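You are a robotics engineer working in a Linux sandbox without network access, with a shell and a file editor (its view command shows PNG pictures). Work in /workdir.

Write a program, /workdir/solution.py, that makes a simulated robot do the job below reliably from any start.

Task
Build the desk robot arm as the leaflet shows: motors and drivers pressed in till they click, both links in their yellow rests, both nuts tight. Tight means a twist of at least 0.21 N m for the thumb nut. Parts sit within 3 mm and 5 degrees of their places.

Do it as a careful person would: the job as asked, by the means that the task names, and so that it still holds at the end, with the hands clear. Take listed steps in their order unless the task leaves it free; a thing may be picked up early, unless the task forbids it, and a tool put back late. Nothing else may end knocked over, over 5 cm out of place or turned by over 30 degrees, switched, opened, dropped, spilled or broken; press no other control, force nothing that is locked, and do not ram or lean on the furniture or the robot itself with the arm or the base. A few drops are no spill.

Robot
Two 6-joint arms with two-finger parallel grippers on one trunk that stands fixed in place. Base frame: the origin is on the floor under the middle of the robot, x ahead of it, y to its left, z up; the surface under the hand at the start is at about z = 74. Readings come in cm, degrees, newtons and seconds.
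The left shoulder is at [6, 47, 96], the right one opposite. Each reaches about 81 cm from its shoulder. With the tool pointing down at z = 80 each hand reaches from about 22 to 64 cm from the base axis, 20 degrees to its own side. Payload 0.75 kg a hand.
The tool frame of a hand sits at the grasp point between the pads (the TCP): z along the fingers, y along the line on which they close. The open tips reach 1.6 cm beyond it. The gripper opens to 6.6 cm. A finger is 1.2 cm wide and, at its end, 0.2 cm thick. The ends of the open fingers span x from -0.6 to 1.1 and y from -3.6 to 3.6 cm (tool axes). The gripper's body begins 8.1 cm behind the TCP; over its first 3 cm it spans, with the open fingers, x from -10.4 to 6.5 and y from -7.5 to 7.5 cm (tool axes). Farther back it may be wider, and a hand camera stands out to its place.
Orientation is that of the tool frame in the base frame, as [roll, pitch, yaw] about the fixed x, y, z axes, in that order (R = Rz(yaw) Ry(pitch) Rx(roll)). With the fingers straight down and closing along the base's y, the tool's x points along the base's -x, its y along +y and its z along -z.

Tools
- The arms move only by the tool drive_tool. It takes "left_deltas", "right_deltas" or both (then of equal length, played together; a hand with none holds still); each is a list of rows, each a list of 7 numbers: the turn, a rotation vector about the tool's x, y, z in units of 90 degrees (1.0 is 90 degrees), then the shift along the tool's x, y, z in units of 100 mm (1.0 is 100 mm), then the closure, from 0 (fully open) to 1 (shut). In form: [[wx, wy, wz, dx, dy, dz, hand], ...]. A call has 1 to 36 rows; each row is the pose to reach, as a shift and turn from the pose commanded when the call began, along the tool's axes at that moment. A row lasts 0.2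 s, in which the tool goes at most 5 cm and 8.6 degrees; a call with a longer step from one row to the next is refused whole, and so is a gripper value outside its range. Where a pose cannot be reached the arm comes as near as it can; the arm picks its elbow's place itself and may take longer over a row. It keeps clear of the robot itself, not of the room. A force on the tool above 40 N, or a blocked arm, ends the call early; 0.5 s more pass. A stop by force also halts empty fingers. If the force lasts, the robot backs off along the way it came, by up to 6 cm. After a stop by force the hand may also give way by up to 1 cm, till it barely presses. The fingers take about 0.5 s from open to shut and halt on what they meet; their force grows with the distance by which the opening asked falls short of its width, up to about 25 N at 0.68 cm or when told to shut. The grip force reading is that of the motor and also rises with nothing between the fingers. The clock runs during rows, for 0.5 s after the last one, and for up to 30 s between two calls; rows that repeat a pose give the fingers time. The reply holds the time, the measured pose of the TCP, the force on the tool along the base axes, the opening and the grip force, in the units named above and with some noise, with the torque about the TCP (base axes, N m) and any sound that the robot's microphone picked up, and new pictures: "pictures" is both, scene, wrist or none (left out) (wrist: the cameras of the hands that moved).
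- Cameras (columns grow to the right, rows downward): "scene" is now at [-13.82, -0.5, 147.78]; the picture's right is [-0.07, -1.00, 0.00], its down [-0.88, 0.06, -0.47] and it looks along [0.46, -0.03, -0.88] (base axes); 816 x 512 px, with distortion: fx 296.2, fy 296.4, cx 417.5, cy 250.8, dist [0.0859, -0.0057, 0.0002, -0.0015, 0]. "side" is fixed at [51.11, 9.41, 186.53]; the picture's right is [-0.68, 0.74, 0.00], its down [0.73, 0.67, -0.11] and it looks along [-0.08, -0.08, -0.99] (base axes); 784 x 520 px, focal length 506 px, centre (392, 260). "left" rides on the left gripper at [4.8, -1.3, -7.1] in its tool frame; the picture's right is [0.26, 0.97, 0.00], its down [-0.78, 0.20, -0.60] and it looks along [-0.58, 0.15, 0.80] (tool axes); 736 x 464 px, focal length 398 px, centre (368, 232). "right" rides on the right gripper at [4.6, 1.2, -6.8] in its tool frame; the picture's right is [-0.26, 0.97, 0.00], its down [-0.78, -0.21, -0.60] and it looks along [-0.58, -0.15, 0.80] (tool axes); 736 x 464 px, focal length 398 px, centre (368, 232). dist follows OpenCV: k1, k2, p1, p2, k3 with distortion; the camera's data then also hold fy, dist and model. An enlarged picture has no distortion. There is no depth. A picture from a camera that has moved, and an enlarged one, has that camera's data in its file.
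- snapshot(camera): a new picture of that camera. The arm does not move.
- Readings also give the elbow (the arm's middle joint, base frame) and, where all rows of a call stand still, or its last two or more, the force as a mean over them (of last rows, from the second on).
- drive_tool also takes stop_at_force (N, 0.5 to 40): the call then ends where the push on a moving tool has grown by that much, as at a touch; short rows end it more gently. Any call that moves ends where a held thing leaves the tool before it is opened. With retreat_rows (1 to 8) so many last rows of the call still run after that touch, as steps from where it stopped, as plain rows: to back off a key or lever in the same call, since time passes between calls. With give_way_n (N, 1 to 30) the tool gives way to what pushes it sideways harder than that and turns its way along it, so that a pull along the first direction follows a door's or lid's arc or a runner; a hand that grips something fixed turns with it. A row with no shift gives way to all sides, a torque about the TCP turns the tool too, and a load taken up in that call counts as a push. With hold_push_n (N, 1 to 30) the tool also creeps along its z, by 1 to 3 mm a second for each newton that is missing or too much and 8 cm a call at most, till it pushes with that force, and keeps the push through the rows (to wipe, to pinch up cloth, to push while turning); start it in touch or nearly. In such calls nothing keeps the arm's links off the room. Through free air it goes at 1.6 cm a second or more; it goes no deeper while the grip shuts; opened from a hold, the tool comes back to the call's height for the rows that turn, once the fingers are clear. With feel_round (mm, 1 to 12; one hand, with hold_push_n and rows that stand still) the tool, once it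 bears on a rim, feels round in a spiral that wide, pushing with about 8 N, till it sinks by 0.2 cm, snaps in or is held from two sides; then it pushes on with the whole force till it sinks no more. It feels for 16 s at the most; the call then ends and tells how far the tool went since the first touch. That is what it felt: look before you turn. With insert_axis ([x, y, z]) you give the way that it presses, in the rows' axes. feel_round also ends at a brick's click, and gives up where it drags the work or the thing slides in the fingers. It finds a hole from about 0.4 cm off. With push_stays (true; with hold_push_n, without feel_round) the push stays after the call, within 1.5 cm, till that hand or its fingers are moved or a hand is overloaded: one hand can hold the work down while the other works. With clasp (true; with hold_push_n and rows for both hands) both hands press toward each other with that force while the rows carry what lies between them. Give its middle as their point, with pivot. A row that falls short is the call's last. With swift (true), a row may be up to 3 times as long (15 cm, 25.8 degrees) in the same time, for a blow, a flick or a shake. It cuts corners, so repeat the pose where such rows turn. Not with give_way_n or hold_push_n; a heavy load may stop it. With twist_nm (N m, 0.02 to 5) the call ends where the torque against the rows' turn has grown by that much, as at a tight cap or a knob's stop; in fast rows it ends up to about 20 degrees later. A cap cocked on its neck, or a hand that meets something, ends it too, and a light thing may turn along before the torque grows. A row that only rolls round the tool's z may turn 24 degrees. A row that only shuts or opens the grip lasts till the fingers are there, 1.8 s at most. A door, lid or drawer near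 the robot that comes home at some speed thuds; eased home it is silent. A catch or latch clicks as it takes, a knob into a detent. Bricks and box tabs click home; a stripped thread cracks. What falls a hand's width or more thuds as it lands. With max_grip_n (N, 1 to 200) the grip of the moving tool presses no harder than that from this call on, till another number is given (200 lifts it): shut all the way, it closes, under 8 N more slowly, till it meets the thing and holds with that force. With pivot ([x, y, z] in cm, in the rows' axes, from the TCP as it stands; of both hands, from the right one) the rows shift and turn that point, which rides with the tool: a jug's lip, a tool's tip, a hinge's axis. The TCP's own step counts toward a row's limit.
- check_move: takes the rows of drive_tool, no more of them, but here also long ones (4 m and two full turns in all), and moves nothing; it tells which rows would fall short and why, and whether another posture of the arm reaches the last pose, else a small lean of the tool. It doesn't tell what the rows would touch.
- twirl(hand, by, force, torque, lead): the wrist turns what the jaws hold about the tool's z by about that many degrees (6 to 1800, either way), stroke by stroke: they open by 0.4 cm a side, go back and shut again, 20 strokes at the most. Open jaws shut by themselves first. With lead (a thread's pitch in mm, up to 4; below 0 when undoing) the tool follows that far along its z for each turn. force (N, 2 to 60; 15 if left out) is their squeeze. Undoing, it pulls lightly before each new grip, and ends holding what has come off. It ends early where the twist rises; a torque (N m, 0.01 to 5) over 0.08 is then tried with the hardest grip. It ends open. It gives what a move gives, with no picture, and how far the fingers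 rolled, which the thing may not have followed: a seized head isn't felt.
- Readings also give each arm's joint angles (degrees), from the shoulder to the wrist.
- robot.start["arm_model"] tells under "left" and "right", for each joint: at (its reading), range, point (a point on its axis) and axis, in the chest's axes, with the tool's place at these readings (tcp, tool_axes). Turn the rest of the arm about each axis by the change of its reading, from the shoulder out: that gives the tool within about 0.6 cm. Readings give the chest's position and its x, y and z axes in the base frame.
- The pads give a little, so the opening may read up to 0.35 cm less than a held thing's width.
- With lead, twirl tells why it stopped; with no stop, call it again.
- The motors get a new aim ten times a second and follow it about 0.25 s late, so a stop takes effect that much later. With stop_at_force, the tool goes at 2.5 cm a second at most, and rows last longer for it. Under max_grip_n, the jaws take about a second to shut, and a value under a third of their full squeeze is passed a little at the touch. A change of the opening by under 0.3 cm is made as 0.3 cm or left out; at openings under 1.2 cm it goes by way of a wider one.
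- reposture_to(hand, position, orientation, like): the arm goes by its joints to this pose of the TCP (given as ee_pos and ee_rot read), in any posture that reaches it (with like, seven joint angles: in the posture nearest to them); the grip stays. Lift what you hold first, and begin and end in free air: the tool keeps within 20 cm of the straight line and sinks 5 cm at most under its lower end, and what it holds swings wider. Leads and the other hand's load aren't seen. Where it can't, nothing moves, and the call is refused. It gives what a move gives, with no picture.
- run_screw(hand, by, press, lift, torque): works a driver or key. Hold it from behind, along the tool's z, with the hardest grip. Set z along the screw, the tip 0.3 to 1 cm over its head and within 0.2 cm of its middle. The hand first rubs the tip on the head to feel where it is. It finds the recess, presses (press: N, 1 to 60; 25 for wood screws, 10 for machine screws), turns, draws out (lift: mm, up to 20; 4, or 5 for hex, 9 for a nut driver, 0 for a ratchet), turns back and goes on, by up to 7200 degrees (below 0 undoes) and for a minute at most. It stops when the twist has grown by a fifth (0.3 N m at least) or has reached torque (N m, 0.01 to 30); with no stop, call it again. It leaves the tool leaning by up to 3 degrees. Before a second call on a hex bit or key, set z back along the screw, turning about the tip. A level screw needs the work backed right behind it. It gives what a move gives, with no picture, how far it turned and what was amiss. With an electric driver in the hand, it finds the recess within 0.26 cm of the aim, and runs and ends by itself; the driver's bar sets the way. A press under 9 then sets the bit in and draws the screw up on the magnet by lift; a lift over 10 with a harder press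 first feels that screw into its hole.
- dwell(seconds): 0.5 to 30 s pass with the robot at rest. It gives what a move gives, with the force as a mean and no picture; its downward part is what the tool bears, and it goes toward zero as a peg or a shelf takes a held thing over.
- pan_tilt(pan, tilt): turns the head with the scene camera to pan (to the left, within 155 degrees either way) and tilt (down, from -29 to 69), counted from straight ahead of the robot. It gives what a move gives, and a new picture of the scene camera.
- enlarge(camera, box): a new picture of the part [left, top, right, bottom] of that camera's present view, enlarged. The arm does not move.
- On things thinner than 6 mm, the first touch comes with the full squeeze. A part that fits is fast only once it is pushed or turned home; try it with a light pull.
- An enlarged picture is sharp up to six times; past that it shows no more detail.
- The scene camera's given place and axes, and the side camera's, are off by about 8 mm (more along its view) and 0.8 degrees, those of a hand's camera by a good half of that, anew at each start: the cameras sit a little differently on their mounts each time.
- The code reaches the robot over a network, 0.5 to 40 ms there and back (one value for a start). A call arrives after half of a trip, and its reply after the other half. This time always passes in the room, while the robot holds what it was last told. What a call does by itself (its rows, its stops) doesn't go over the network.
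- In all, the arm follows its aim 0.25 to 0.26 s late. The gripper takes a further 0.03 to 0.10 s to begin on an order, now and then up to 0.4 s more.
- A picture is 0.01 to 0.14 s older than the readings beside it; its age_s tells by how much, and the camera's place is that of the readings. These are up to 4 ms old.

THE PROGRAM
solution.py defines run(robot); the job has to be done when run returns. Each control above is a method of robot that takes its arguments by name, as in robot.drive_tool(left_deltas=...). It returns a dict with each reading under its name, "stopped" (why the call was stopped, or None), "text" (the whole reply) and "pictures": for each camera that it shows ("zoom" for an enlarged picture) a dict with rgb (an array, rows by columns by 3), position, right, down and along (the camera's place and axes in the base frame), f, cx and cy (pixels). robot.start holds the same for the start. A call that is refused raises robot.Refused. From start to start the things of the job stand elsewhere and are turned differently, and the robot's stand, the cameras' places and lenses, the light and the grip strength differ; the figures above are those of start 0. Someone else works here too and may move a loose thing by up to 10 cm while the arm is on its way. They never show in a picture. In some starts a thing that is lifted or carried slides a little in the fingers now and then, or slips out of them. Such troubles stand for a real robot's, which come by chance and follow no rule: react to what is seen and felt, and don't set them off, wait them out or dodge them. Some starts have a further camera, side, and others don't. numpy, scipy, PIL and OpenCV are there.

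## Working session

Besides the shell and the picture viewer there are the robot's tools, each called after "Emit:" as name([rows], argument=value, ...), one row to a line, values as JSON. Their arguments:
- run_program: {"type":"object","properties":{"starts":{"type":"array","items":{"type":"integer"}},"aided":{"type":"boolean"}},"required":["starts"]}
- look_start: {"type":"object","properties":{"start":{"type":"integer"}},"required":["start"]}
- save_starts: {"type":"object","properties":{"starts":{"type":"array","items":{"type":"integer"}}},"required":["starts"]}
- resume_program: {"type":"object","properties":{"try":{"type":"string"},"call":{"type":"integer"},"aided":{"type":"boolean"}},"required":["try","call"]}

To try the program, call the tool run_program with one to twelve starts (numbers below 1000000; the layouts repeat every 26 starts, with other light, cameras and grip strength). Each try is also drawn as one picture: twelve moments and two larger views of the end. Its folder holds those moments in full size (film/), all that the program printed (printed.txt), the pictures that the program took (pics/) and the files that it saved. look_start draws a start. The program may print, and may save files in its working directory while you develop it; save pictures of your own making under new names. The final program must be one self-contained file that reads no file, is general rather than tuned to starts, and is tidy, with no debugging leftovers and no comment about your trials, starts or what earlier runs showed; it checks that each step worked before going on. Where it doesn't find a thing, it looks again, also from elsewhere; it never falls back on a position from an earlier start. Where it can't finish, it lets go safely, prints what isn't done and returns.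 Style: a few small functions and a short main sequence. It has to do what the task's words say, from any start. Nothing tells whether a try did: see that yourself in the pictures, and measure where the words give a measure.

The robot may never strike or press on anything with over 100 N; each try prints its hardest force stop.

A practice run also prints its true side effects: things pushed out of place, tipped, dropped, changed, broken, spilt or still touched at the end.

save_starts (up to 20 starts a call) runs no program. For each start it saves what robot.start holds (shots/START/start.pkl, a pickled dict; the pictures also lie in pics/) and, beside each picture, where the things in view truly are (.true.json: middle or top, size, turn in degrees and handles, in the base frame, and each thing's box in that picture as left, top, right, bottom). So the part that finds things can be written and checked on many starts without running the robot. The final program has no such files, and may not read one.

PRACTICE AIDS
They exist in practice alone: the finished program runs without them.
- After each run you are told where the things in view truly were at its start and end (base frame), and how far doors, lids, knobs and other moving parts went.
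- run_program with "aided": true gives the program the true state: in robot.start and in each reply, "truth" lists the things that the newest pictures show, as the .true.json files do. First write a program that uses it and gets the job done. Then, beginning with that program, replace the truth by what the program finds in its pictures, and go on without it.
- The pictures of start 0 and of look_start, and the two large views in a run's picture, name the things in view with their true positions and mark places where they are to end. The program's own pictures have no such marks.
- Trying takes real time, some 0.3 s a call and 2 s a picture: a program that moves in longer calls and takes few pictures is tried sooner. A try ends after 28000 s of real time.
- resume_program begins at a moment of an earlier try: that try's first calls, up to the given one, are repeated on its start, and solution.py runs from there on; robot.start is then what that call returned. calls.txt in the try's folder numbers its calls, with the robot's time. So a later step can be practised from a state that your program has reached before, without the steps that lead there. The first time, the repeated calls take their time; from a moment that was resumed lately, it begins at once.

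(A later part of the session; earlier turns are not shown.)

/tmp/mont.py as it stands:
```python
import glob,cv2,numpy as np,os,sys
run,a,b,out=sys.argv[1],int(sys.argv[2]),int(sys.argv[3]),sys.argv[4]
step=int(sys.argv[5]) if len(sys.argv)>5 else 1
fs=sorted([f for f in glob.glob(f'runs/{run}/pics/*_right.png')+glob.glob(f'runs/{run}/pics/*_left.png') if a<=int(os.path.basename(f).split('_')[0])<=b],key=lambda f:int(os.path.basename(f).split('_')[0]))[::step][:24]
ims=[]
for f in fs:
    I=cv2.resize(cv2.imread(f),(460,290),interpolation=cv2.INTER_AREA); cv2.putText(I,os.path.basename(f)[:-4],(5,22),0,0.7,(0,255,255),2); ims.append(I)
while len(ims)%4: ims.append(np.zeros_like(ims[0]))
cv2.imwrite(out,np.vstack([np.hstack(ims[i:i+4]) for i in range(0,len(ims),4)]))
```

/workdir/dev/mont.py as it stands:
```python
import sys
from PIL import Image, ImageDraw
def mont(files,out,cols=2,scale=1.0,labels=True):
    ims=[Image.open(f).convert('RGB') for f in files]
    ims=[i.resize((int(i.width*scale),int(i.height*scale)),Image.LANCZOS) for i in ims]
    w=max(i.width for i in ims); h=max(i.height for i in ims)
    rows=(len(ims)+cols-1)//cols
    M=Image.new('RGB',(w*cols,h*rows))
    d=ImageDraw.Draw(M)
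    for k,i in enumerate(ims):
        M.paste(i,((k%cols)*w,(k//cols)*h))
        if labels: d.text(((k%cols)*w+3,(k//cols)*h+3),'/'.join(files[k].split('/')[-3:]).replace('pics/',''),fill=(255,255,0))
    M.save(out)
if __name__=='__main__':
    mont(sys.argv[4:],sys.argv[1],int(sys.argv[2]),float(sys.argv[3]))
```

Emit:
run_program(starts=[520,521,522,523,528,532,535,540,544,545])

```text
start 520: the program ran to its end; ended at 1587 s after 1224 calls; force stops 0; side effects: none; picture: runs/037_start520/film.png
truly, at the start (base frame, cm): arm base middle [50.3, 0.5, 78.7], turned -94.0 degrees; upper arm link middle [67.9, 28.3, 78.0], turned 121.0 degrees; forearm link middle [33.8, -33.0, 75.0], turned -104.0 degrees; ball bearing middle [53.4, 43.4, 74.4], turned -86.0 degrees; large gear middle [33.7, 29.6, 74.9], turned 90.0 degrees; small gear middle [36.8, 8.9, 74.8], turned -77.0 degrees; ball bearing middle [56.8, -22.4, 74.4], turned 69.0 degrees; large gear middle [44.3, -27.6, 74.9], turned -169.0 degrees; small gear middle [32.1, -5.5, 74.8], turned -11.0 degrees; suction cup middle [32.8, 14.7, 75.2], turned 9.0 degrees; guide bush middle [38.6, -14.8, 75.2], turned -81.0 degrees; lift rod middle [59.9, -34.0, 80.2], turned -90.0 degrees; tall motor middle [53.2, 19.0, 77.1], turned 177.0 degrees; short motor middle [51.3, -23.8, 76.4], turned 125.0 degrees; thumb nut middle [66.4, 39.4, 74.8], turned 83.0 degrees; motor driver middle [29.7, 1.6, 75.2], turned -31.0 degrees
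truly, at the end (base frame, cm): arm base middle [37.4, -1.7, 78.7], turned -90.0 degrees; upper arm link middle [37.4, 1.6, 82.9], turned -60.0 degrees; forearm link middle [37.7, -8.4, 83.5], turned -119.0 degrees; ball bearing middle [34.5, 6.7, 78.4], turned -144.0 degrees; large gear middle [34.4, 6.7, 81.2], turned 60.0 degrees; small gear middle [34.4, 10.4, 81.2], turned -79.0 degrees; ball bearing middle [40.4, -3.6, 82.0], turned 80.0 degrees; large gear middle [40.4, -3.6, 84.7], turned -116.0 degrees; small gear middle [38.5, -0.4, 84.7], turned -53.0 degrees; suction cup middle [34.9, -13.2, 76.6], turned 67.0 degrees; guide bush middle [35.0, -13.2, 83.6], turned -119.0 degrees; lift rod middle [35.0, -13.2, 82.4], turned -58.0 degrees; tall motor middle [34.4, 10.4, 78.6], turned 90.0 degrees; short motor middle [38.6, -0.5, 82.8], turned -150.0 degrees; thumb nut middle [34.4, 6.8, 82.9], turned -57.0 degrees; motor driver middle [32.8, -0.5, 76.8], turned 90.0 degrees
Trying again: the driver is not where it was
Trying again: the nut slipped out of the fingers

start 521: the program ran to its end; ended at 1017 s after 747 calls; force stops 0; side effects: none; picture: runs/037_start521/film.png
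truly, at the start (base frame, cm): arm base middle [57.1, 1.3, 78.7], turned 102.0 degrees; upper arm link middle [66.1, 32.6, 78.0], turned 18.0 degrees; forearm link middle [46.0, -42.9, 75.0], turned 95.0 degrees; ball bearing middle [32.0, 11.4, 74.4], turned -22.0 degrees; large gear middle [36.6, 23.0, 74.9], turned 56.0 degrees; small gear middle [51.2, 22.0, 74.8], turned 180.0 degrees; ball bearing middle [75.4, -43.8, 74.4], turned 66.0 degrees; large gear middle [64.3, -35.4, 74.9], turned 14.0 degrees; small gear middle [34.8, 0.3, 74.8], turned 84.0 degrees; suction cup middle [43.5, -5.9, 75.2], turned -152.0 degrees; guide bush middle [45.4, -25.0, 75.2], turned 40.0 degrees; lift rod middle [56.0, -37.9, 80.2], turned -74.0 degrees; tall motor middle [66.9, 41.5, 77.1], turned 89.0 degrees; short motor middle [55.5, -25.8, 76.4], turned 89.0 degrees; thumb nut middle [40.3, 13.4, 74.8], turned 89.0 degrees; motor driver middle [50.4, 28.9, 75.2], turned 126.0 degrees
truly, at the end (base frame, cm): arm base middle [36.9, -11.6, 78.7], turned 88.0 degrees; upper arm link middle [51.2, 1.6, 78.0], turned -59.0 degrees; forearm link middle [46.0, -42.9, 75.0], turned 95.0 degrees; ball bearing middle [39.5, -20.2, 78.4], turned -52.0 degrees; large gear middle [36.6, 23.0, 74.9], turned 56.0 degrees; small gear middle [51.2, 22.0, 74.8], turned 180.0 degrees; ball bearing middle [75.4, -43.8, 74.4], turned 66.0 degrees; large gear middle [64.3, -35.4, 74.9], turned 14.0 degrees; small gear middle [38.6, 14.8, 74.8], turned 120.0 degrees; suction cup middle [39.9, -0.3, 76.6], turned 111.0 degrees; guide bush middle [35.0, -39.2, 75.2], turned 33.0 degrees; lift rod middle [56.0, -37.9, 80.2], turned -74.0 degrees; tall motor middle [39.4, -23.9, 78.6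], turned 88.0 degrees; short motor middle [55.5, -25.8, 76.4], turned 89.0 degrees; thumb nut middle [44.4, 23.9, 74.8], turned 106.0 degrees; motor driver middle [41.7, -7.8, 76.8], turned -93.0 degrees
Trying again: the upper link is not where it was
Trying again: the upper link is not where it was
Trying again: the fingers did not close on the upper link as they should
Trying again: the fingers did not close on the upper link as they should
Trying again: the fingers did not close on the upper link as they should
Trying again: the fingers did not close on the upper link as they should
Trying again: the fingers did not close on the upper link as they should
Not done: upper link, shoulder small gear, shoulder large gear, shoulder nut, elbow bearing, short motor, forearm link, elbow small gear, elbow large gear, elbow nut, bush, rod

start 522: the program ran to its end; ended at 1740 s after 1377 calls; force stops 0; side effects: none; picture: runs/037_start522/film.png
truly, at the start (base frame, cm): arm base middle [48.0, 3.5, 78.7], turned -97.0 degrees; upper arm link middle [50.7, 35.0, 78.0], turned 168.0 degrees; forearm link middle [72.0, -44.2, 75.0], turned -55.0 degrees; ball bearing middle [53.4, 42.0, 74.4], turned 84.0 degrees; large gear middle [28.7, 33.8, 74.9], turned -136.0 degrees; small gear middle [64.4, 34.4, 74.8], turned -78.0 degrees; ball bearing middle [50.0, -21.9, 74.4], turned -48.0 degrees; large gear middle [38.0, -34.4, 74.9], turned 16.0 degrees; small gear middle [33.9, -12.1, 74.8], turned -19.0 degrees; suction cup middle [28.7, 22.7, 75.2], turned -33.0 degrees; guide bush middle [54.0, 25.6, 75.2], turned -153.0 degrees; lift rod middle [64.8, -27.0, 80.2], turned -87.0 degrees; tall motor middle [62.3, -5.8, 77.1], turned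 -180.0 degrees; short motor middle [43.6, -26.2, 76.4], turned 80.0 degrees; thumb nut middle [33.4, 14.1, 74.8], turned -44.0 degrees; motor driver middle [46.4, 51.4, 75.2], turned 71.0 degrees
truly, at the end (base frame, cm): arm base middle [37.6, -1.6, 78.7], turned -90.0 degrees; upper arm link middle [37.6, 1.8, 82.9], turned -61.0 degrees; forearm link middle [37.8, -8.2, 83.5], turned -120.0 degrees; ball bearing middle [34.6, 6.9, 78.4], turned 23.0 degrees; large gear middle [34.6, 7.0, 81.2], turned 178.0 degrees; small gear middle [34.7, 10.6, 81.2], turned -134.0 degrees; ball bearing middle [40.6, -3.4, 82.0], turned -27.0 degrees; large gear middle [40.5, -3.4, 84.7], turned 60.0 degrees; small gear middle [38.7, -0.3, 84.7], turned -79.0 degrees; suction cup middle [35.1, -13.0, 76.6], turned 11.0 degrees; guide bush middle [35.1, -13.0, 83.6], turned -90.0 degrees; lift rod middle [35.1, -13.0, 82.4], turned 134.0 degrees; tall motor middle [34.7, 10.6, 78.6], turned 180.0 degrees; short motor middle [38.7, -0.3, 82.8], turned 30.0 degrees; thumb nut middle [34.6, 6.9, 82.9], turned -113.0 degrees; motor driver middle [33.0, -0.4, 76.8], turned 90.0 degrees
Trying again: the fingers did not close on the driver as they should
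Trying again: the small gear is not where it was
Trying again: the forearm link slipped out of the fingers

start 523: the program ran to its end; ended at 1543 s after 1160 calls; force stops 0; side effects: none; picture: runs/037_start523/film.png
truly, at the start (base frame, cm): arm base middle [52.8, 2.5, 78.7], turned -84.0 degrees; upper arm link middle [36.5, 43.1, 78.0], turned -66.0 degrees; forearm link middle [63.4, -28.1, 75.0], turned -166.0 degrees; ball bearing middle [65.6, 26.4, 74.4], turned 88.0 degrees; large gear middle [35.7, 26.2, 74.9], turned -125.0 degrees; small gear middle [49.6, 35.0, 74.8], turned 32.0 degrees; ball bearing middle [39.4, -13.4, 74.4], turned -50.0 degrees; large gear middle [37.8, -45.8, 74.9], turned -63.0 degrees; small gear middle [47.8, -17.2, 74.8], turned 141.0 degrees; suction cup middle [31.2, -12.9, 75.2], turned 106.0 degrees; guide bush middle [44.3, 23.4, 75.2], turned 105.0 degrees; lift rod middle [48.3, -30.8, 80.2], turned -116.0 degrees; tall motor middle [45.6, 40.9, 77.1], turned 139.0 degrees; short motor middle [40.7, -3.1, 76.4], turned 82.0 degrees; thumb nut middle [51.3, 28.5, 74.8], turned 140.0 degrees; motor driver middle [64.6, 4.1, 75.2], turned 44.0 degrees
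truly, at the end (base frame, cm): arm base middle [36.6, -1.7, 78.7], turned -92.0 degrees; upper arm link middle [36.6, 1.6, 82.9], turned -62.0 degrees; forearm link middle [36.6, -8.4, 83.5], turned -121.0 degrees; ball bearing middle [33.8, 6.8, 78.4], turned 44.0 degrees; large gear middle [33.8, 6.8, 81.2], turned -120.0 degrees; small gear middle [33.9, 10.5, 81.2], turned 9.0 degrees; ball bearing middle [39.5, -3.7, 82.0], turned -24.0 degrees; large gear middle [39.5, -3.7, 84.7], turned -2.0 degrees; small gear middle [37.7, -0.6, 84.7], turned 168.0 degrees; suction cup middle [33.7, -13.2, 76.6], turned 123.0 degrees; guide bush middle [33.7, -13.1, 83.6], turned 29.0 degrees; lift rod middle [33.7, -13.1, 82.4], turned -92.0 degrees; tall motor middle [33.9, 10.5, 78.6], turned 88.0 degrees; short motor middle [37.8, -0.5, 82.8], turned -62.0 degrees; thumb nut middle [33.8, 6.8, 82.9], turned 69.0 degrees; motor driver middle [31.9, -5.6, 76.8], turned -91.0 degrees
Trying again: the large gear is not where it was

start 528: the program ran to its end; ended at 1898 s after 1514 calls; force stops 0; side effects: none; picture: runs/037_start528/film.png
truly, at the start (base frame, cm): arm base middle [49.6, 14.9, 78.7], turned -87.0 degrees; upper arm link middle [52.4, 53.8, 78.0], turned -59.0 degrees; forearm link middle [51.1, -19.1, 75.0], turned -164.0 degrees; ball bearing middle [61.6, 51.6, 74.4], turned 67.0 degrees; large gear middle [34.7, 25.9, 74.9], turned 114.0 degrees; small gear middle [68.6, 43.9, 74.8], turned -50.0 degrees; ball bearing middle [47.0, -39.1, 74.4], turned -19.0 degrees; large gear middle [36.0, -16.0, 74.9], turned -179.0 degrees; small gear middle [52.9, -9.3, 74.8], turned 74.0 degrees; suction cup middle [38.5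, 5.0, 75.2], turned -31.0 degrees; guide bush middle [34.7, -22.8, 75.2], turned -129.0 degrees; lift rod middle [56.2, -29.1, 80.2], turned -128.0 degrees; tall motor middle [58.6, 37.9, 77.1], turned -123.0 degrees; short motor middle [64.3, -25.3, 76.4], turned -174.0 degrees; thumb nut middle [42.3, 46.5, 74.8], turned -97.0 degrees; motor driver middle [43.2, 34.8, 75.2], turned 124.0 degrees
truly, at the end (base frame, cm): arm base middle [36.3, -1.4, 78.7], turned -91.0 degrees; upper arm link middle [36.3, 1.9, 82.9], turned -62.0 degrees; forearm link middle [36.3, -8.1, 83.5], turned -122.0 degrees; ball bearing middle [33.5, 7.2, 78.4], turned 54.0 degrees; large gear middle [33.5, 7.1, 81.2], turned 115.0 degrees; small gear middle [33.6, 10.8, 81.2], turned -102.0 degrees; ball bearing middle [39.2, -3.4, 82.0], turned 43.0 degrees; large gear middle [39.2, -3.4, 84.7], turned -127.0 degrees; small gear middle [37.4, -0.2, 84.7], turned 52.0 degrees; suction cup middle [33.5, -12.8, 76.6], turned 63.0 degrees; guide bush middle [33.5, -12.7, 83.6], turned -158.0 degrees; lift rod middle [33.5, -12.8, 82.4], turned 89.0 degrees; tall motor middle [33.6, 10.8, 78.6], turned 178.0 degrees; short motor middle [37.4, -0.2, 82.8], turned -62.0 degrees; thumb nut middle [33.5, 7.1, 82.9], turned 155.0 degrees; motor driver middle [31.6, -5.3, 76.8], turned 88.0 degrees
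Trying again: the cup is not where it was

start 532: the program ran to its end; ended at 1850 s after 1368 calls; force stops 0; side effects: none; picture: runs/037_start532/film.png
truly, at the start (base frame, cm): arm base middle [54.9, -3.9, 78.7], turned 96.0 degrees; upper arm link middle [51.5, 42.0, 78.0], turned 116.0 degrees; forearm link middle [65.0, -32.4, 75.0], turned 156.0 degrees; ball bearing middle [41.6, 13.0, 74.4], turned -140.0 degrees; large gear middle [57.9, 29.7, 74.9], turned 95.0 degrees; small gear middle [33.1, 6.6, 74.8], turned 105.0 degrees; ball bearing middle [39.5, -8.0, 74.4], turned 81.0 degrees; large gear middle [45.9, -30.7, 74.9], turned -2.0 degrees; small gear middle [43.0, -1.1, 74.8], turned -68.0 degrees; suction cup middle [34.1, -0.5, 75.2], turned 13.0 degrees; guide bush middle [46.7, 16.9, 75.2], turned -68.0 degrees; lift rod middle [52.3, -50.1, 80.2], turned -92.0 degrees; tall motor middle [53.2, 19.7, 77.1], turned 48.0 degrees; short motor middle [73.2, -43.0, 76.4], turned -111.0 degrees; thumb nut middle [70.6, 37.3, 74.8], turned 55.0 degrees; motor driver middle [34.3, -13.5, 75.2], turned 175.0 degrees
truly, at the end (base frame, cm): arm base middle [37.5, -11.3, 78.7], turned 87.0 degrees; upper arm link middle [37.4, -14.6, 82.9], turned 116.0 degrees; forearm link middle [37.7, -4.6, 83.5], turned 57.0 degrees; ball bearing middle [34.7, -9.3, 82.0], turned -156.0 degrees; large gear middle [34.6, -9.2, 84.7], turned 116.0 degrees; small gear middle [36.3, -12.5, 84.7], turned 131.0 degrees; ball bearing middle [40.0, -19.9, 78.4], turned 77.0 degrees; large gear middle [40.0, -20.0, 81.2], turned -8.0 degrees; small gear middle [39.8, -23.6, 81.2], turned -102.0 degrees; suction cup middle [40.7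, 0.0, 76.6], turned -48.0 degrees; guide bush middle [40.7, 0.0, 83.6], turned -88.0 degrees; lift rod middle [40.7, 0.1, 82.4], turned 117.0 degrees; tall motor middle [39.8, -23.6, 78.6], turned -3.0 degrees; short motor middle [36.3, -12.5, 82.8], turned 27.0 degrees; thumb nut middle [34.7, -9.2, 86.4], turned 6.0 degrees; motor driver middle [42.0, -12.7, 76.8], turned 86.0 degrees

start 535: the program ran to its end; ended at 1684 s after 1299 calls; force stops 0; side effects: none; picture: runs/037_start535/film.png
truly, at the start (base frame, cm): arm base middle [47.1, 14.1, 78.7], turned -90.0 degrees; upper arm link middle [44.9, 54.3, 78.0], turned 16.0 degrees; forearm link middle [62.0, -20.1, 75.0], turned 28.0 degrees; ball bearing middle [47.7, 39.4, 74.4], turned -76.0 degrees; large gear middle [30.6, 21.5, 74.9], turned 90.0 degrees; small gear middle [38.0, 33.7, 74.8], turned -67.0 degrees; ball bearing middle [32.9, -1.2, 74.4], turned 65.0 degrees; large gear middle [36.7, -21.7, 74.9], turned 12.0 degrees; small gear middle [40.1, -12.3, 74.8], turned 30.0 degrees; suction cup middle [58.6, 5.1, 75.2], turned 28.0 degrees; guide bush middle [34.5, 5.8, 75.2], turned -149.0 degrees; lift rod middle [49.7, -24.4, 80.2], turned -100.0 degrees; tall motor middle [60.0, 24.2, 77.1], turned 144.0 degrees; short motor middle [32.6, 11.5, 76.4], turned 178.0 degrees; thumb nut middle [57.0, 37.6, 74.8], turned 15.0 degrees; motor driver middle [41.1, 39.6, 75.2], turned 147.0 degrees
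truly, at the end (base frame, cm): arm base middle [36.5, -0.7, 78.7], turned -92.0 degrees; upper arm link middle [36.6, 2.6, 82.9], turned -62.0 degrees; forearm link middle [36.5, -7.4, 83.5], turned -122.0 degrees; ball bearing middle [33.8, 7.9, 78.4], turned -12.0 degrees; large gear middle [33.9, 7.9, 81.2], turned 122.0 degrees; small gear middle [34.0, 11.5, 81.2], turned -85.0 degrees; ball bearing middle [39.5, -2.7, 82.0], turned 57.0 degrees; large gear middle [39.4, -2.7, 84.7], turned -2.0 degrees; small gear middle [37.7, 0.5, 84.7], turned 13.0 degrees; suction cup middle [33.6, -12.1, 76.6], turned 22.0 degrees; guide bush middle [33.6, -12.1, 83.6], turned -121.0 degrees; lift rod middle [33.6, -12.2, 82.4], turned -62.0 degrees; tall motor middle [34.0, 11.5, 78.6], turned 88.0 degrees; short motor middle [37.7, 0.5, 82.8], turned -152.0 degrees; thumb nut middle [33.9, 7.9, 82.9], turned -61.0 degrees; motor driver middle [31.8, -4.6, 76.8], turned 87.0 degrees
Trying again: the bearing slipped out of the fingers

start 540: the program ran to its end; ended at 2037 s after 1541 calls; force stops 0; side effects: none; picture: runs/037_start540/film.png
truly, at the start (base frame, cm): arm base middle [54.6, 2.9, 78.7], turned 89.0 degrees; upper arm link middle [56.0, 33.5, 78.0], turned 61.0 degrees; forearm link middle [49.4, -26.1, 75.0], turned 69.0 degrees; ball bearing middle [46.2, 50.4, 74.4], turned 163.0 degrees; large gear middle [36.9, 34.1, 74.9], turned -80.0 degrees; small gear middle [51.0, 45.7, 74.8], turned 88.0 degrees; ball bearing middle [32.2, -32.9, 74.4], turned 106.0 degrees; large gear middle [74.1, -36.0, 74.9], turned 118.0 degrees; small gear middle [31.0, -12.9, 74.8], turned -48.0 degrees; suction cup middle [47.2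, 25.4, 75.2], turned -140.0 degrees; guide bush middle [27.7, -28.0, 75.2], turned -166.0 degrees; lift rod middle [48.6, -39.6, 80.2], turned -58.0 degrees; tall motor middle [39.0, 12.2, 77.1], turned 82.0 degrees; short motor middle [43.2, 2.3, 76.4], turned 176.0 degrees; thumb nut middle [43.8, 40.9, 74.8], turned 33.0 degrees; motor driver middle [28.8, 14.8, 75.2], turned 52.0 degrees
truly, at the end (base frame, cm): arm base middle [37.6, -10.5, 78.7], turned 85.0 degrees; upper arm link middle [37.3, -13.8, 82.9], turned 116.0 degrees; forearm link middle [37.8, -3.9, 83.5], turned 55.0 degrees; ball bearing middle [34.7, -8.4, 82.0], turned 101.0 degrees; large gear middle [39.9, -19.2, 81.2], turned -128.0 degrees; small gear middle [36.3, -11.7, 84.7], turned 115.0 degrees; ball bearing middle [39.8, -19.2, 78.4], turned 114.0 degrees; large gear middle [34.7, -8.4, 84.7], turned -131.0 degrees; small gear middle [39.6, -22.9, 81.2], turned -100.0 degrees; suction cup middle [41.0, 0.6, 76.6], turned -45.0 degrees; guide bush middle [41.0, 0.7, 83.6], turned 19.0 degrees; lift rod middle [41.0, 0.6, 82.4], turned 171.0 degrees; tall motor middle [39.6, -22.9, 78.6], turned 85.0 degrees; short motor middle [36.2, -11.7, 82.8], turned -154.0 degrees; thumb nut middle [34.7, -8.4, 86.4], turned -7.0 degrees; motor driver middle [42.5, -6.9, 76.8], turned -95.0 degrees
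Trying again: the fingers did not close on the small gear as they should

start 544: the program ran to its end; ended at 713 s after 500 calls; force stops 0; side effects: none; picture: runs/037_start544/film.png
truly, at the start (base frame, cm): arm base middle [54.7, 2.9, 78.7], turned -79.0 degrees; upper arm link middle [64.1, 41.8, 78.0], turned -123.0 degrees; forearm link middle [76.0, -26.3, 75.0], turned 67.0 degrees; ball bearing middle [51.3, 40.6, 74.4], turned 104.0 degrees; large gear middle [33.7, 34.0, 74.9], turned -91.0 degrees; small gear middle [47.1, 35.0, 74.8], turned -117.0 degrees; ball bearing middle [40.8, -3.8, 74.4], turned 6.0 degrees; large gear middle [38.5, -32.0, 74.9], turned -118.0 degrees; small gear middle [48.5, -22.9, 74.8], turned -106.0 degrees; suction cup middle [38.4, 7.1, 75.2], turned 135.0 degrees; guide bush middle [50.4, 25.3, 75.2], turned -95.0 degrees; lift rod middle [60.1, -32.2, 80.2], turned -71.0 degrees; tall motor middle [60.5, 26.2, 77.1], turned 36.0 degrees; short motor middle [66.2, -40.0, 76.4], turned -87.0 degrees; thumb nut middle [35.4, 22.0, 74.8], turned 97.0 degrees; motor driver middle [33.5, -12.2, 75.2], turned -96.0 degrees
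truly, at the end (base frame, cm): arm base middle [37.2, -1.8, 78.7], turned -92.0 degrees; upper arm link middle [42.2, 11.7, 79.4], turned -50.0 degrees; forearm link middle [76.0, -26.3, 75.0], turned 67.0 degrees; ball bearing middle [34.5, 6.8, 78.4], turned 45.0 degrees; large gear middle [33.7, 34.0, 74.9], turned -91.0 degrees; small gear middle [47.1, 35.0, 74.8], turned -117.0 degrees; ball bearing middle [33.0, -24.1, 74.4], turned -6.0 degrees; large gear middle [38.5, -32.0, 74.9], turned -118.0 degrees; small gear middle [48.5, -22.9, 74.8], turned -106.0 degrees; suction cup middle [34.3, -13.0, 76.6], turned 119.0 degrees; guide bush middle [50.4, 25.3, 75.2], turned -95.0 degrees; lift rod middle [60.1, -32.2, 80.2], turned -71.0 degrees; tall motor middle [34.6, 10.5, 78.6], turned -2.0 degrees; short motor middle [66.2, -40.0, 76.4], turned -87.0 degrees; thumb nut middle [35.4, 22.0, 74.8], turned 97.0 degrees; motor driver middle [32.5, -5.6, 76.8], turned -92.0 degrees
Trying again: the upper link slipped out of the fingers
Trying again: the upper link is not where it was
Trying again: the upper link is not where it was
Trying again: the upper link is not where it was
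Trying again: the upper link is not where it was
Trying again: the upper link is not where it was
Trying again: the upper link is not where it was
Not done: upper link, shoulder small gear, shoulder large gear, shoulder nut, elbow bearing, short motor, forearm link, elbow small gear, elbow large gear, elbow nut, bush, rod

start 545: the program ran to its end; ended at 1505 s after 1149 calls; force stops 0; side effects: none; picture: runs/037_start545/film.png
truly, at the start (base frame, cm): arm base middle [46.8, -2.2, 78.7], turned -88.0 degrees; upper arm link middle [52.7, 36.5, 78.0], turned 152.0 degrees; forearm link middle [51.3, -23.3, 75.0], turned 180.0 degrees; ball bearing middle [59.1, 5.9, 74.4], turned -156.0 degrees; large gear middle [31.1, 4.7, 74.9], turned 174.0 degrees; small gear middle [33.3, 33.3, 74.8], turned -164.0 degrees; ball bearing middle [61.5, -41.4, 74.4], turned 166.0 degrees; large gear middle [32.0, -26.8, 74.9], turned -106.0 degrees; small gear middle [61.1, -16.9, 74.8], turned 114.0 degrees; suction cup middle [28.3, -5.7, 75.2], turned 130.0 degrees; guide bush middle [33.2, -16.6, 75.2], turned -72.0 degrees; lift rod middle [49.1, -44.0, 80.2], turned -80.0 degrees; tall motor middle [52.4, 26.5, 77.1], turned -30.0 degrees; short motor middle [59.9, -7.6, 76.4], turned -115.0 degrees; thumb nut middle [36.9, 22.1, 74.8], turned 51.0 degrees; motor driver middle [65.0, 19.4, 75.2], turned 23.0 degrees
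truly, at the end (base frame, cm): arm base middle [36.9, -2.2, 78.7], turned -91.0 degrees; upper arm link middle [36.9, 1.1, 82.9], turned -61.0 degrees; forearm link middle [37.0, -8.8, 83.5], turned -121.0 degrees; ball bearing middle [39.8, -4.1, 82.0], turned 156.0 degrees; large gear middle [34.0, 6.4, 81.2], turned 180.0 degrees; small gear middle [34.1, 10.0, 81.2], turned 161.0 degrees; ball bearing middle [34.0, 6.4, 78.4], turned 101.0 degrees; large gear middle [39.9, -4.1, 84.7], turned -67.0 degrees; small gear middle [38.1, -0.9, 84.7], turned 144.0 degrees; suction cup middle [34.2, -13.5, 76.6], turned 130.0 degrees; guide bush middle [34.2, -13.5, 83.6], turned -49.0 degrees; lift rod middle [34.2, -13.5, 82.4], turned -46.0 degrees; tall motor middle [34.1, 10.0, 78.6], turned -91.0 degrees; short motor middle [38.1, -0.9, 82.8], turned -151.0 degrees; thumb nut middle [34.0, 6.4, 82.9], turned -71.0 degrees; motor driver middle [32.2, -6.1, 76.8], turned -92.0 degrees
Trying again: the nut slipped out of the fingers
```

```bash
cd /workdir; for r in 521 544; do ls runs/037_start$r/pics/*_scene.png | xargs -n1 basename | cut -d_ -f1 | sort -n | tr '\n' ' '; echo; done; python3 /tmp/mont.py 037_start521 650 860 /tmp/m1.png; python3 /tmp/mont.py 037_start544 430 530 /tmp/m2.png
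```

```text
000 004 050 214 248 653 668 687 733 757 779 
000 004 050 158 192 447 464 481 496 511 526 
```

View /tmp/m1.png

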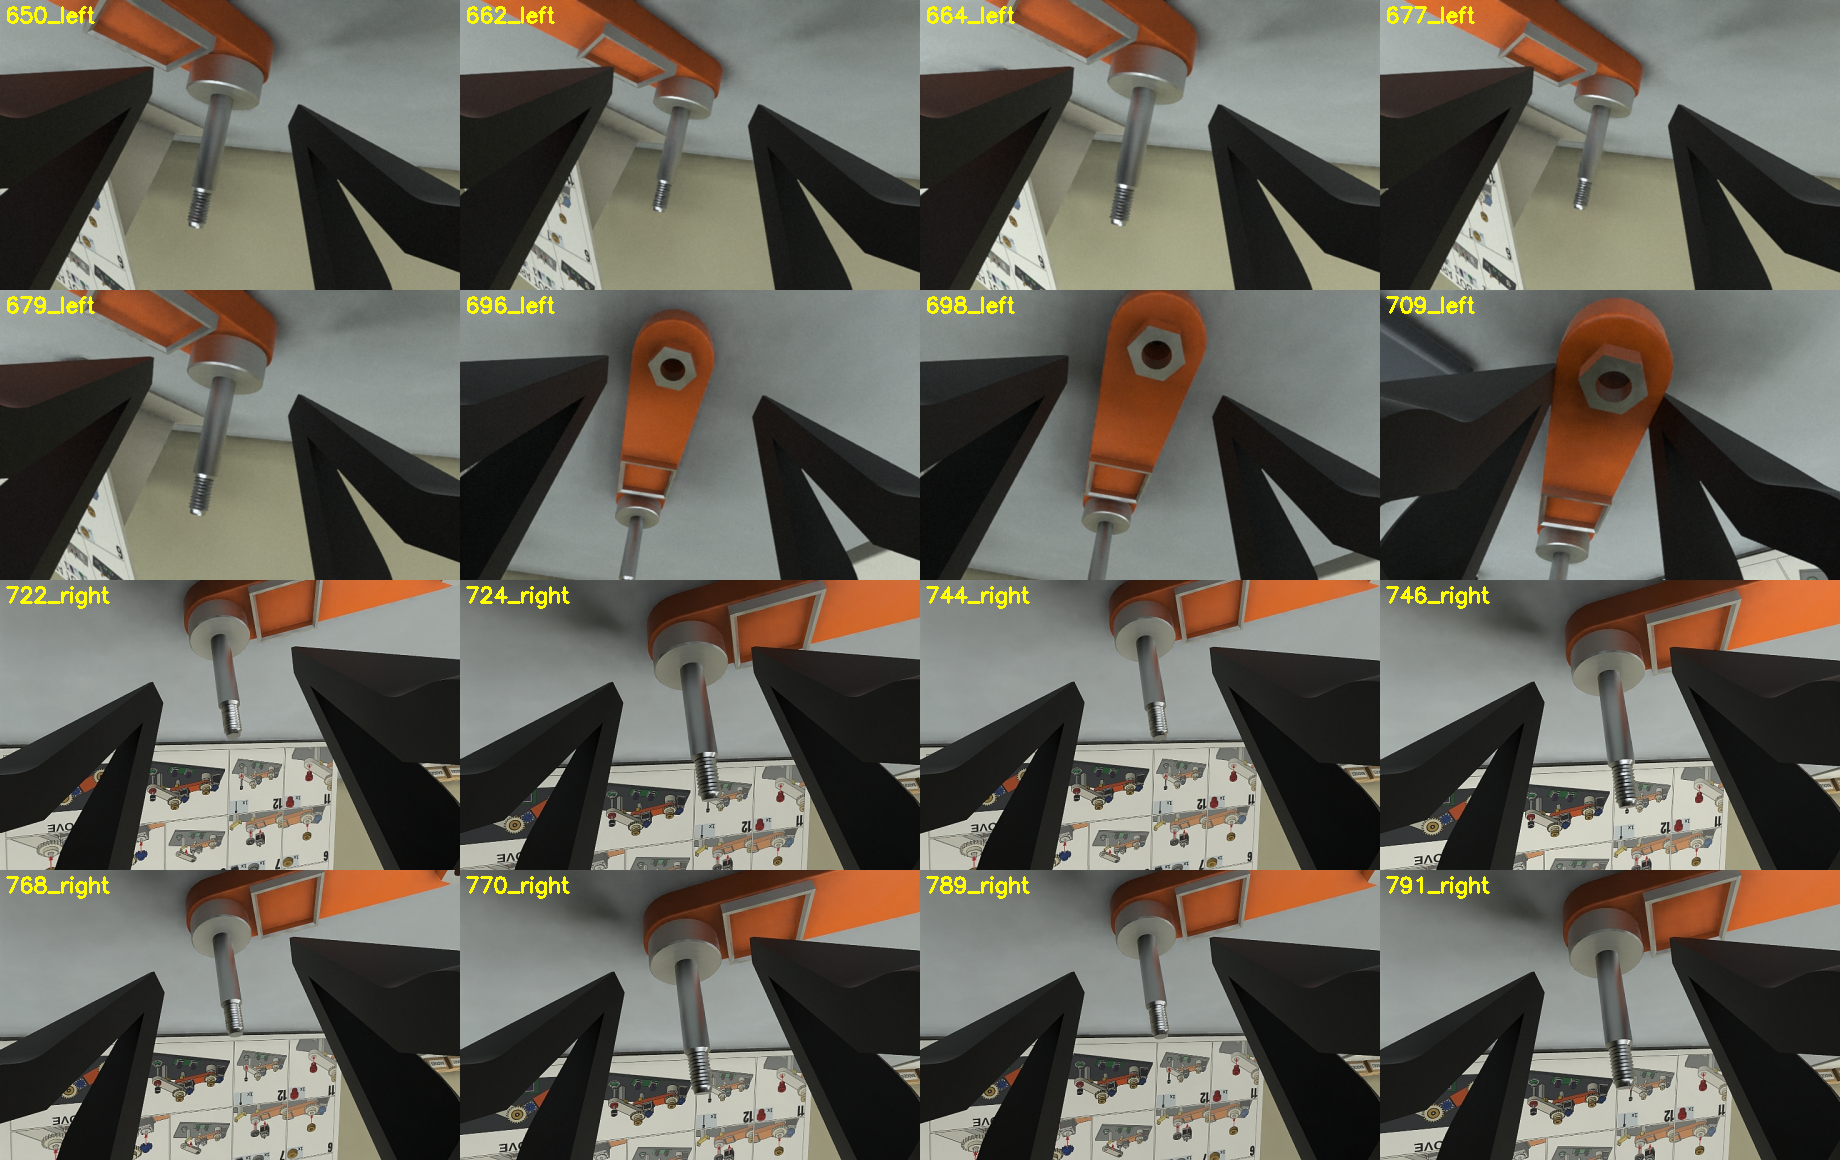

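View /tmp/m2.png

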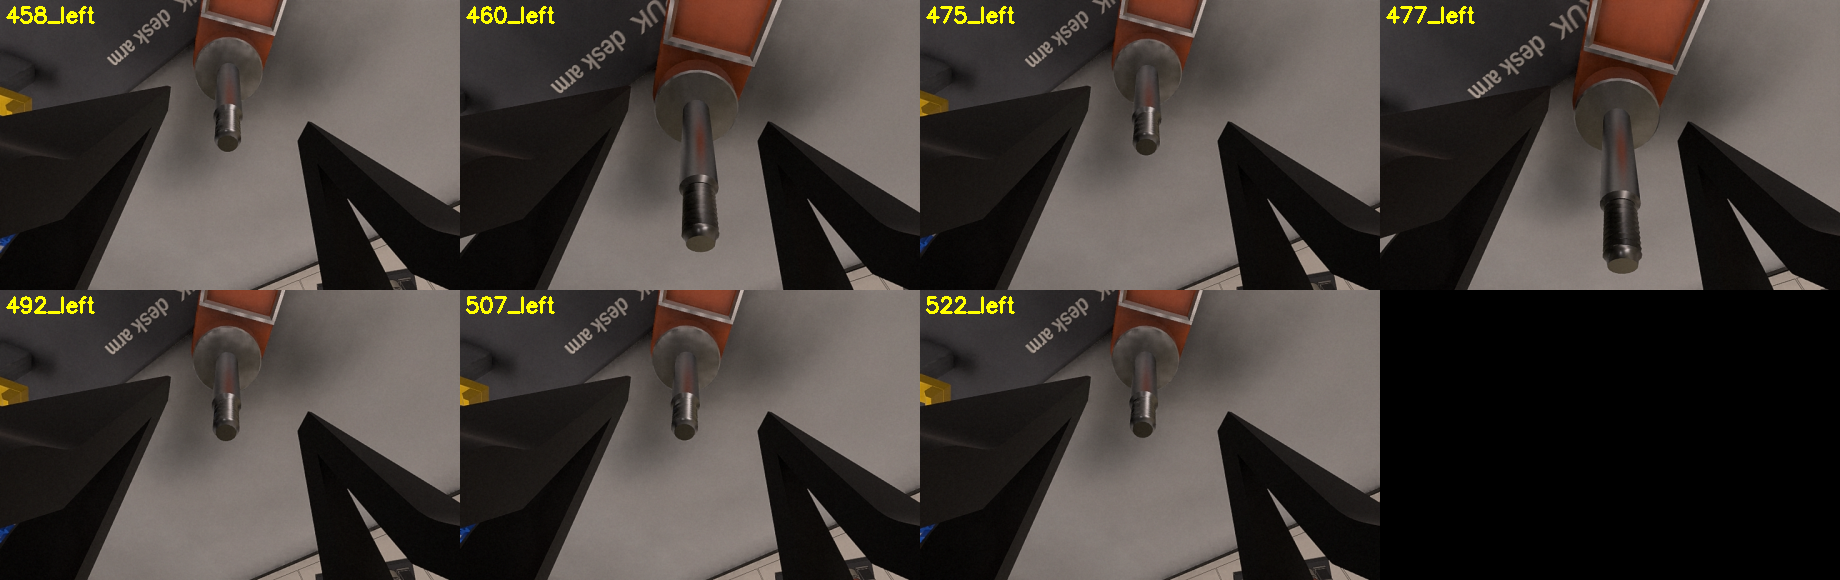

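```bash
cd /workdir; ls; ls dev | head -100; wc -l solution.py; cmp solution.py /tmp/solution_037.py && echo same; nproc
```

```text
__pycache__
dev
exp
pics
runs
shots
solution.py
src
start0
base_views.pkl
build.py
drv.py
ed.py
fitparts.py
grid.py
hops.py
id_base.py
id_dims.py
id_finger.py
ident.py
kin.py
layouts.py
lib.py
lib0.py
mont.py
parts_src.txt
rm.py
t_back.py
t_bush.py
t_depth.py
t_drag.py
t_find.py
t_load.py
t_nuts.py
t_plan.py
t_sim.py
t_steer.py
t_take.py
1707 solution.py
same
2
```

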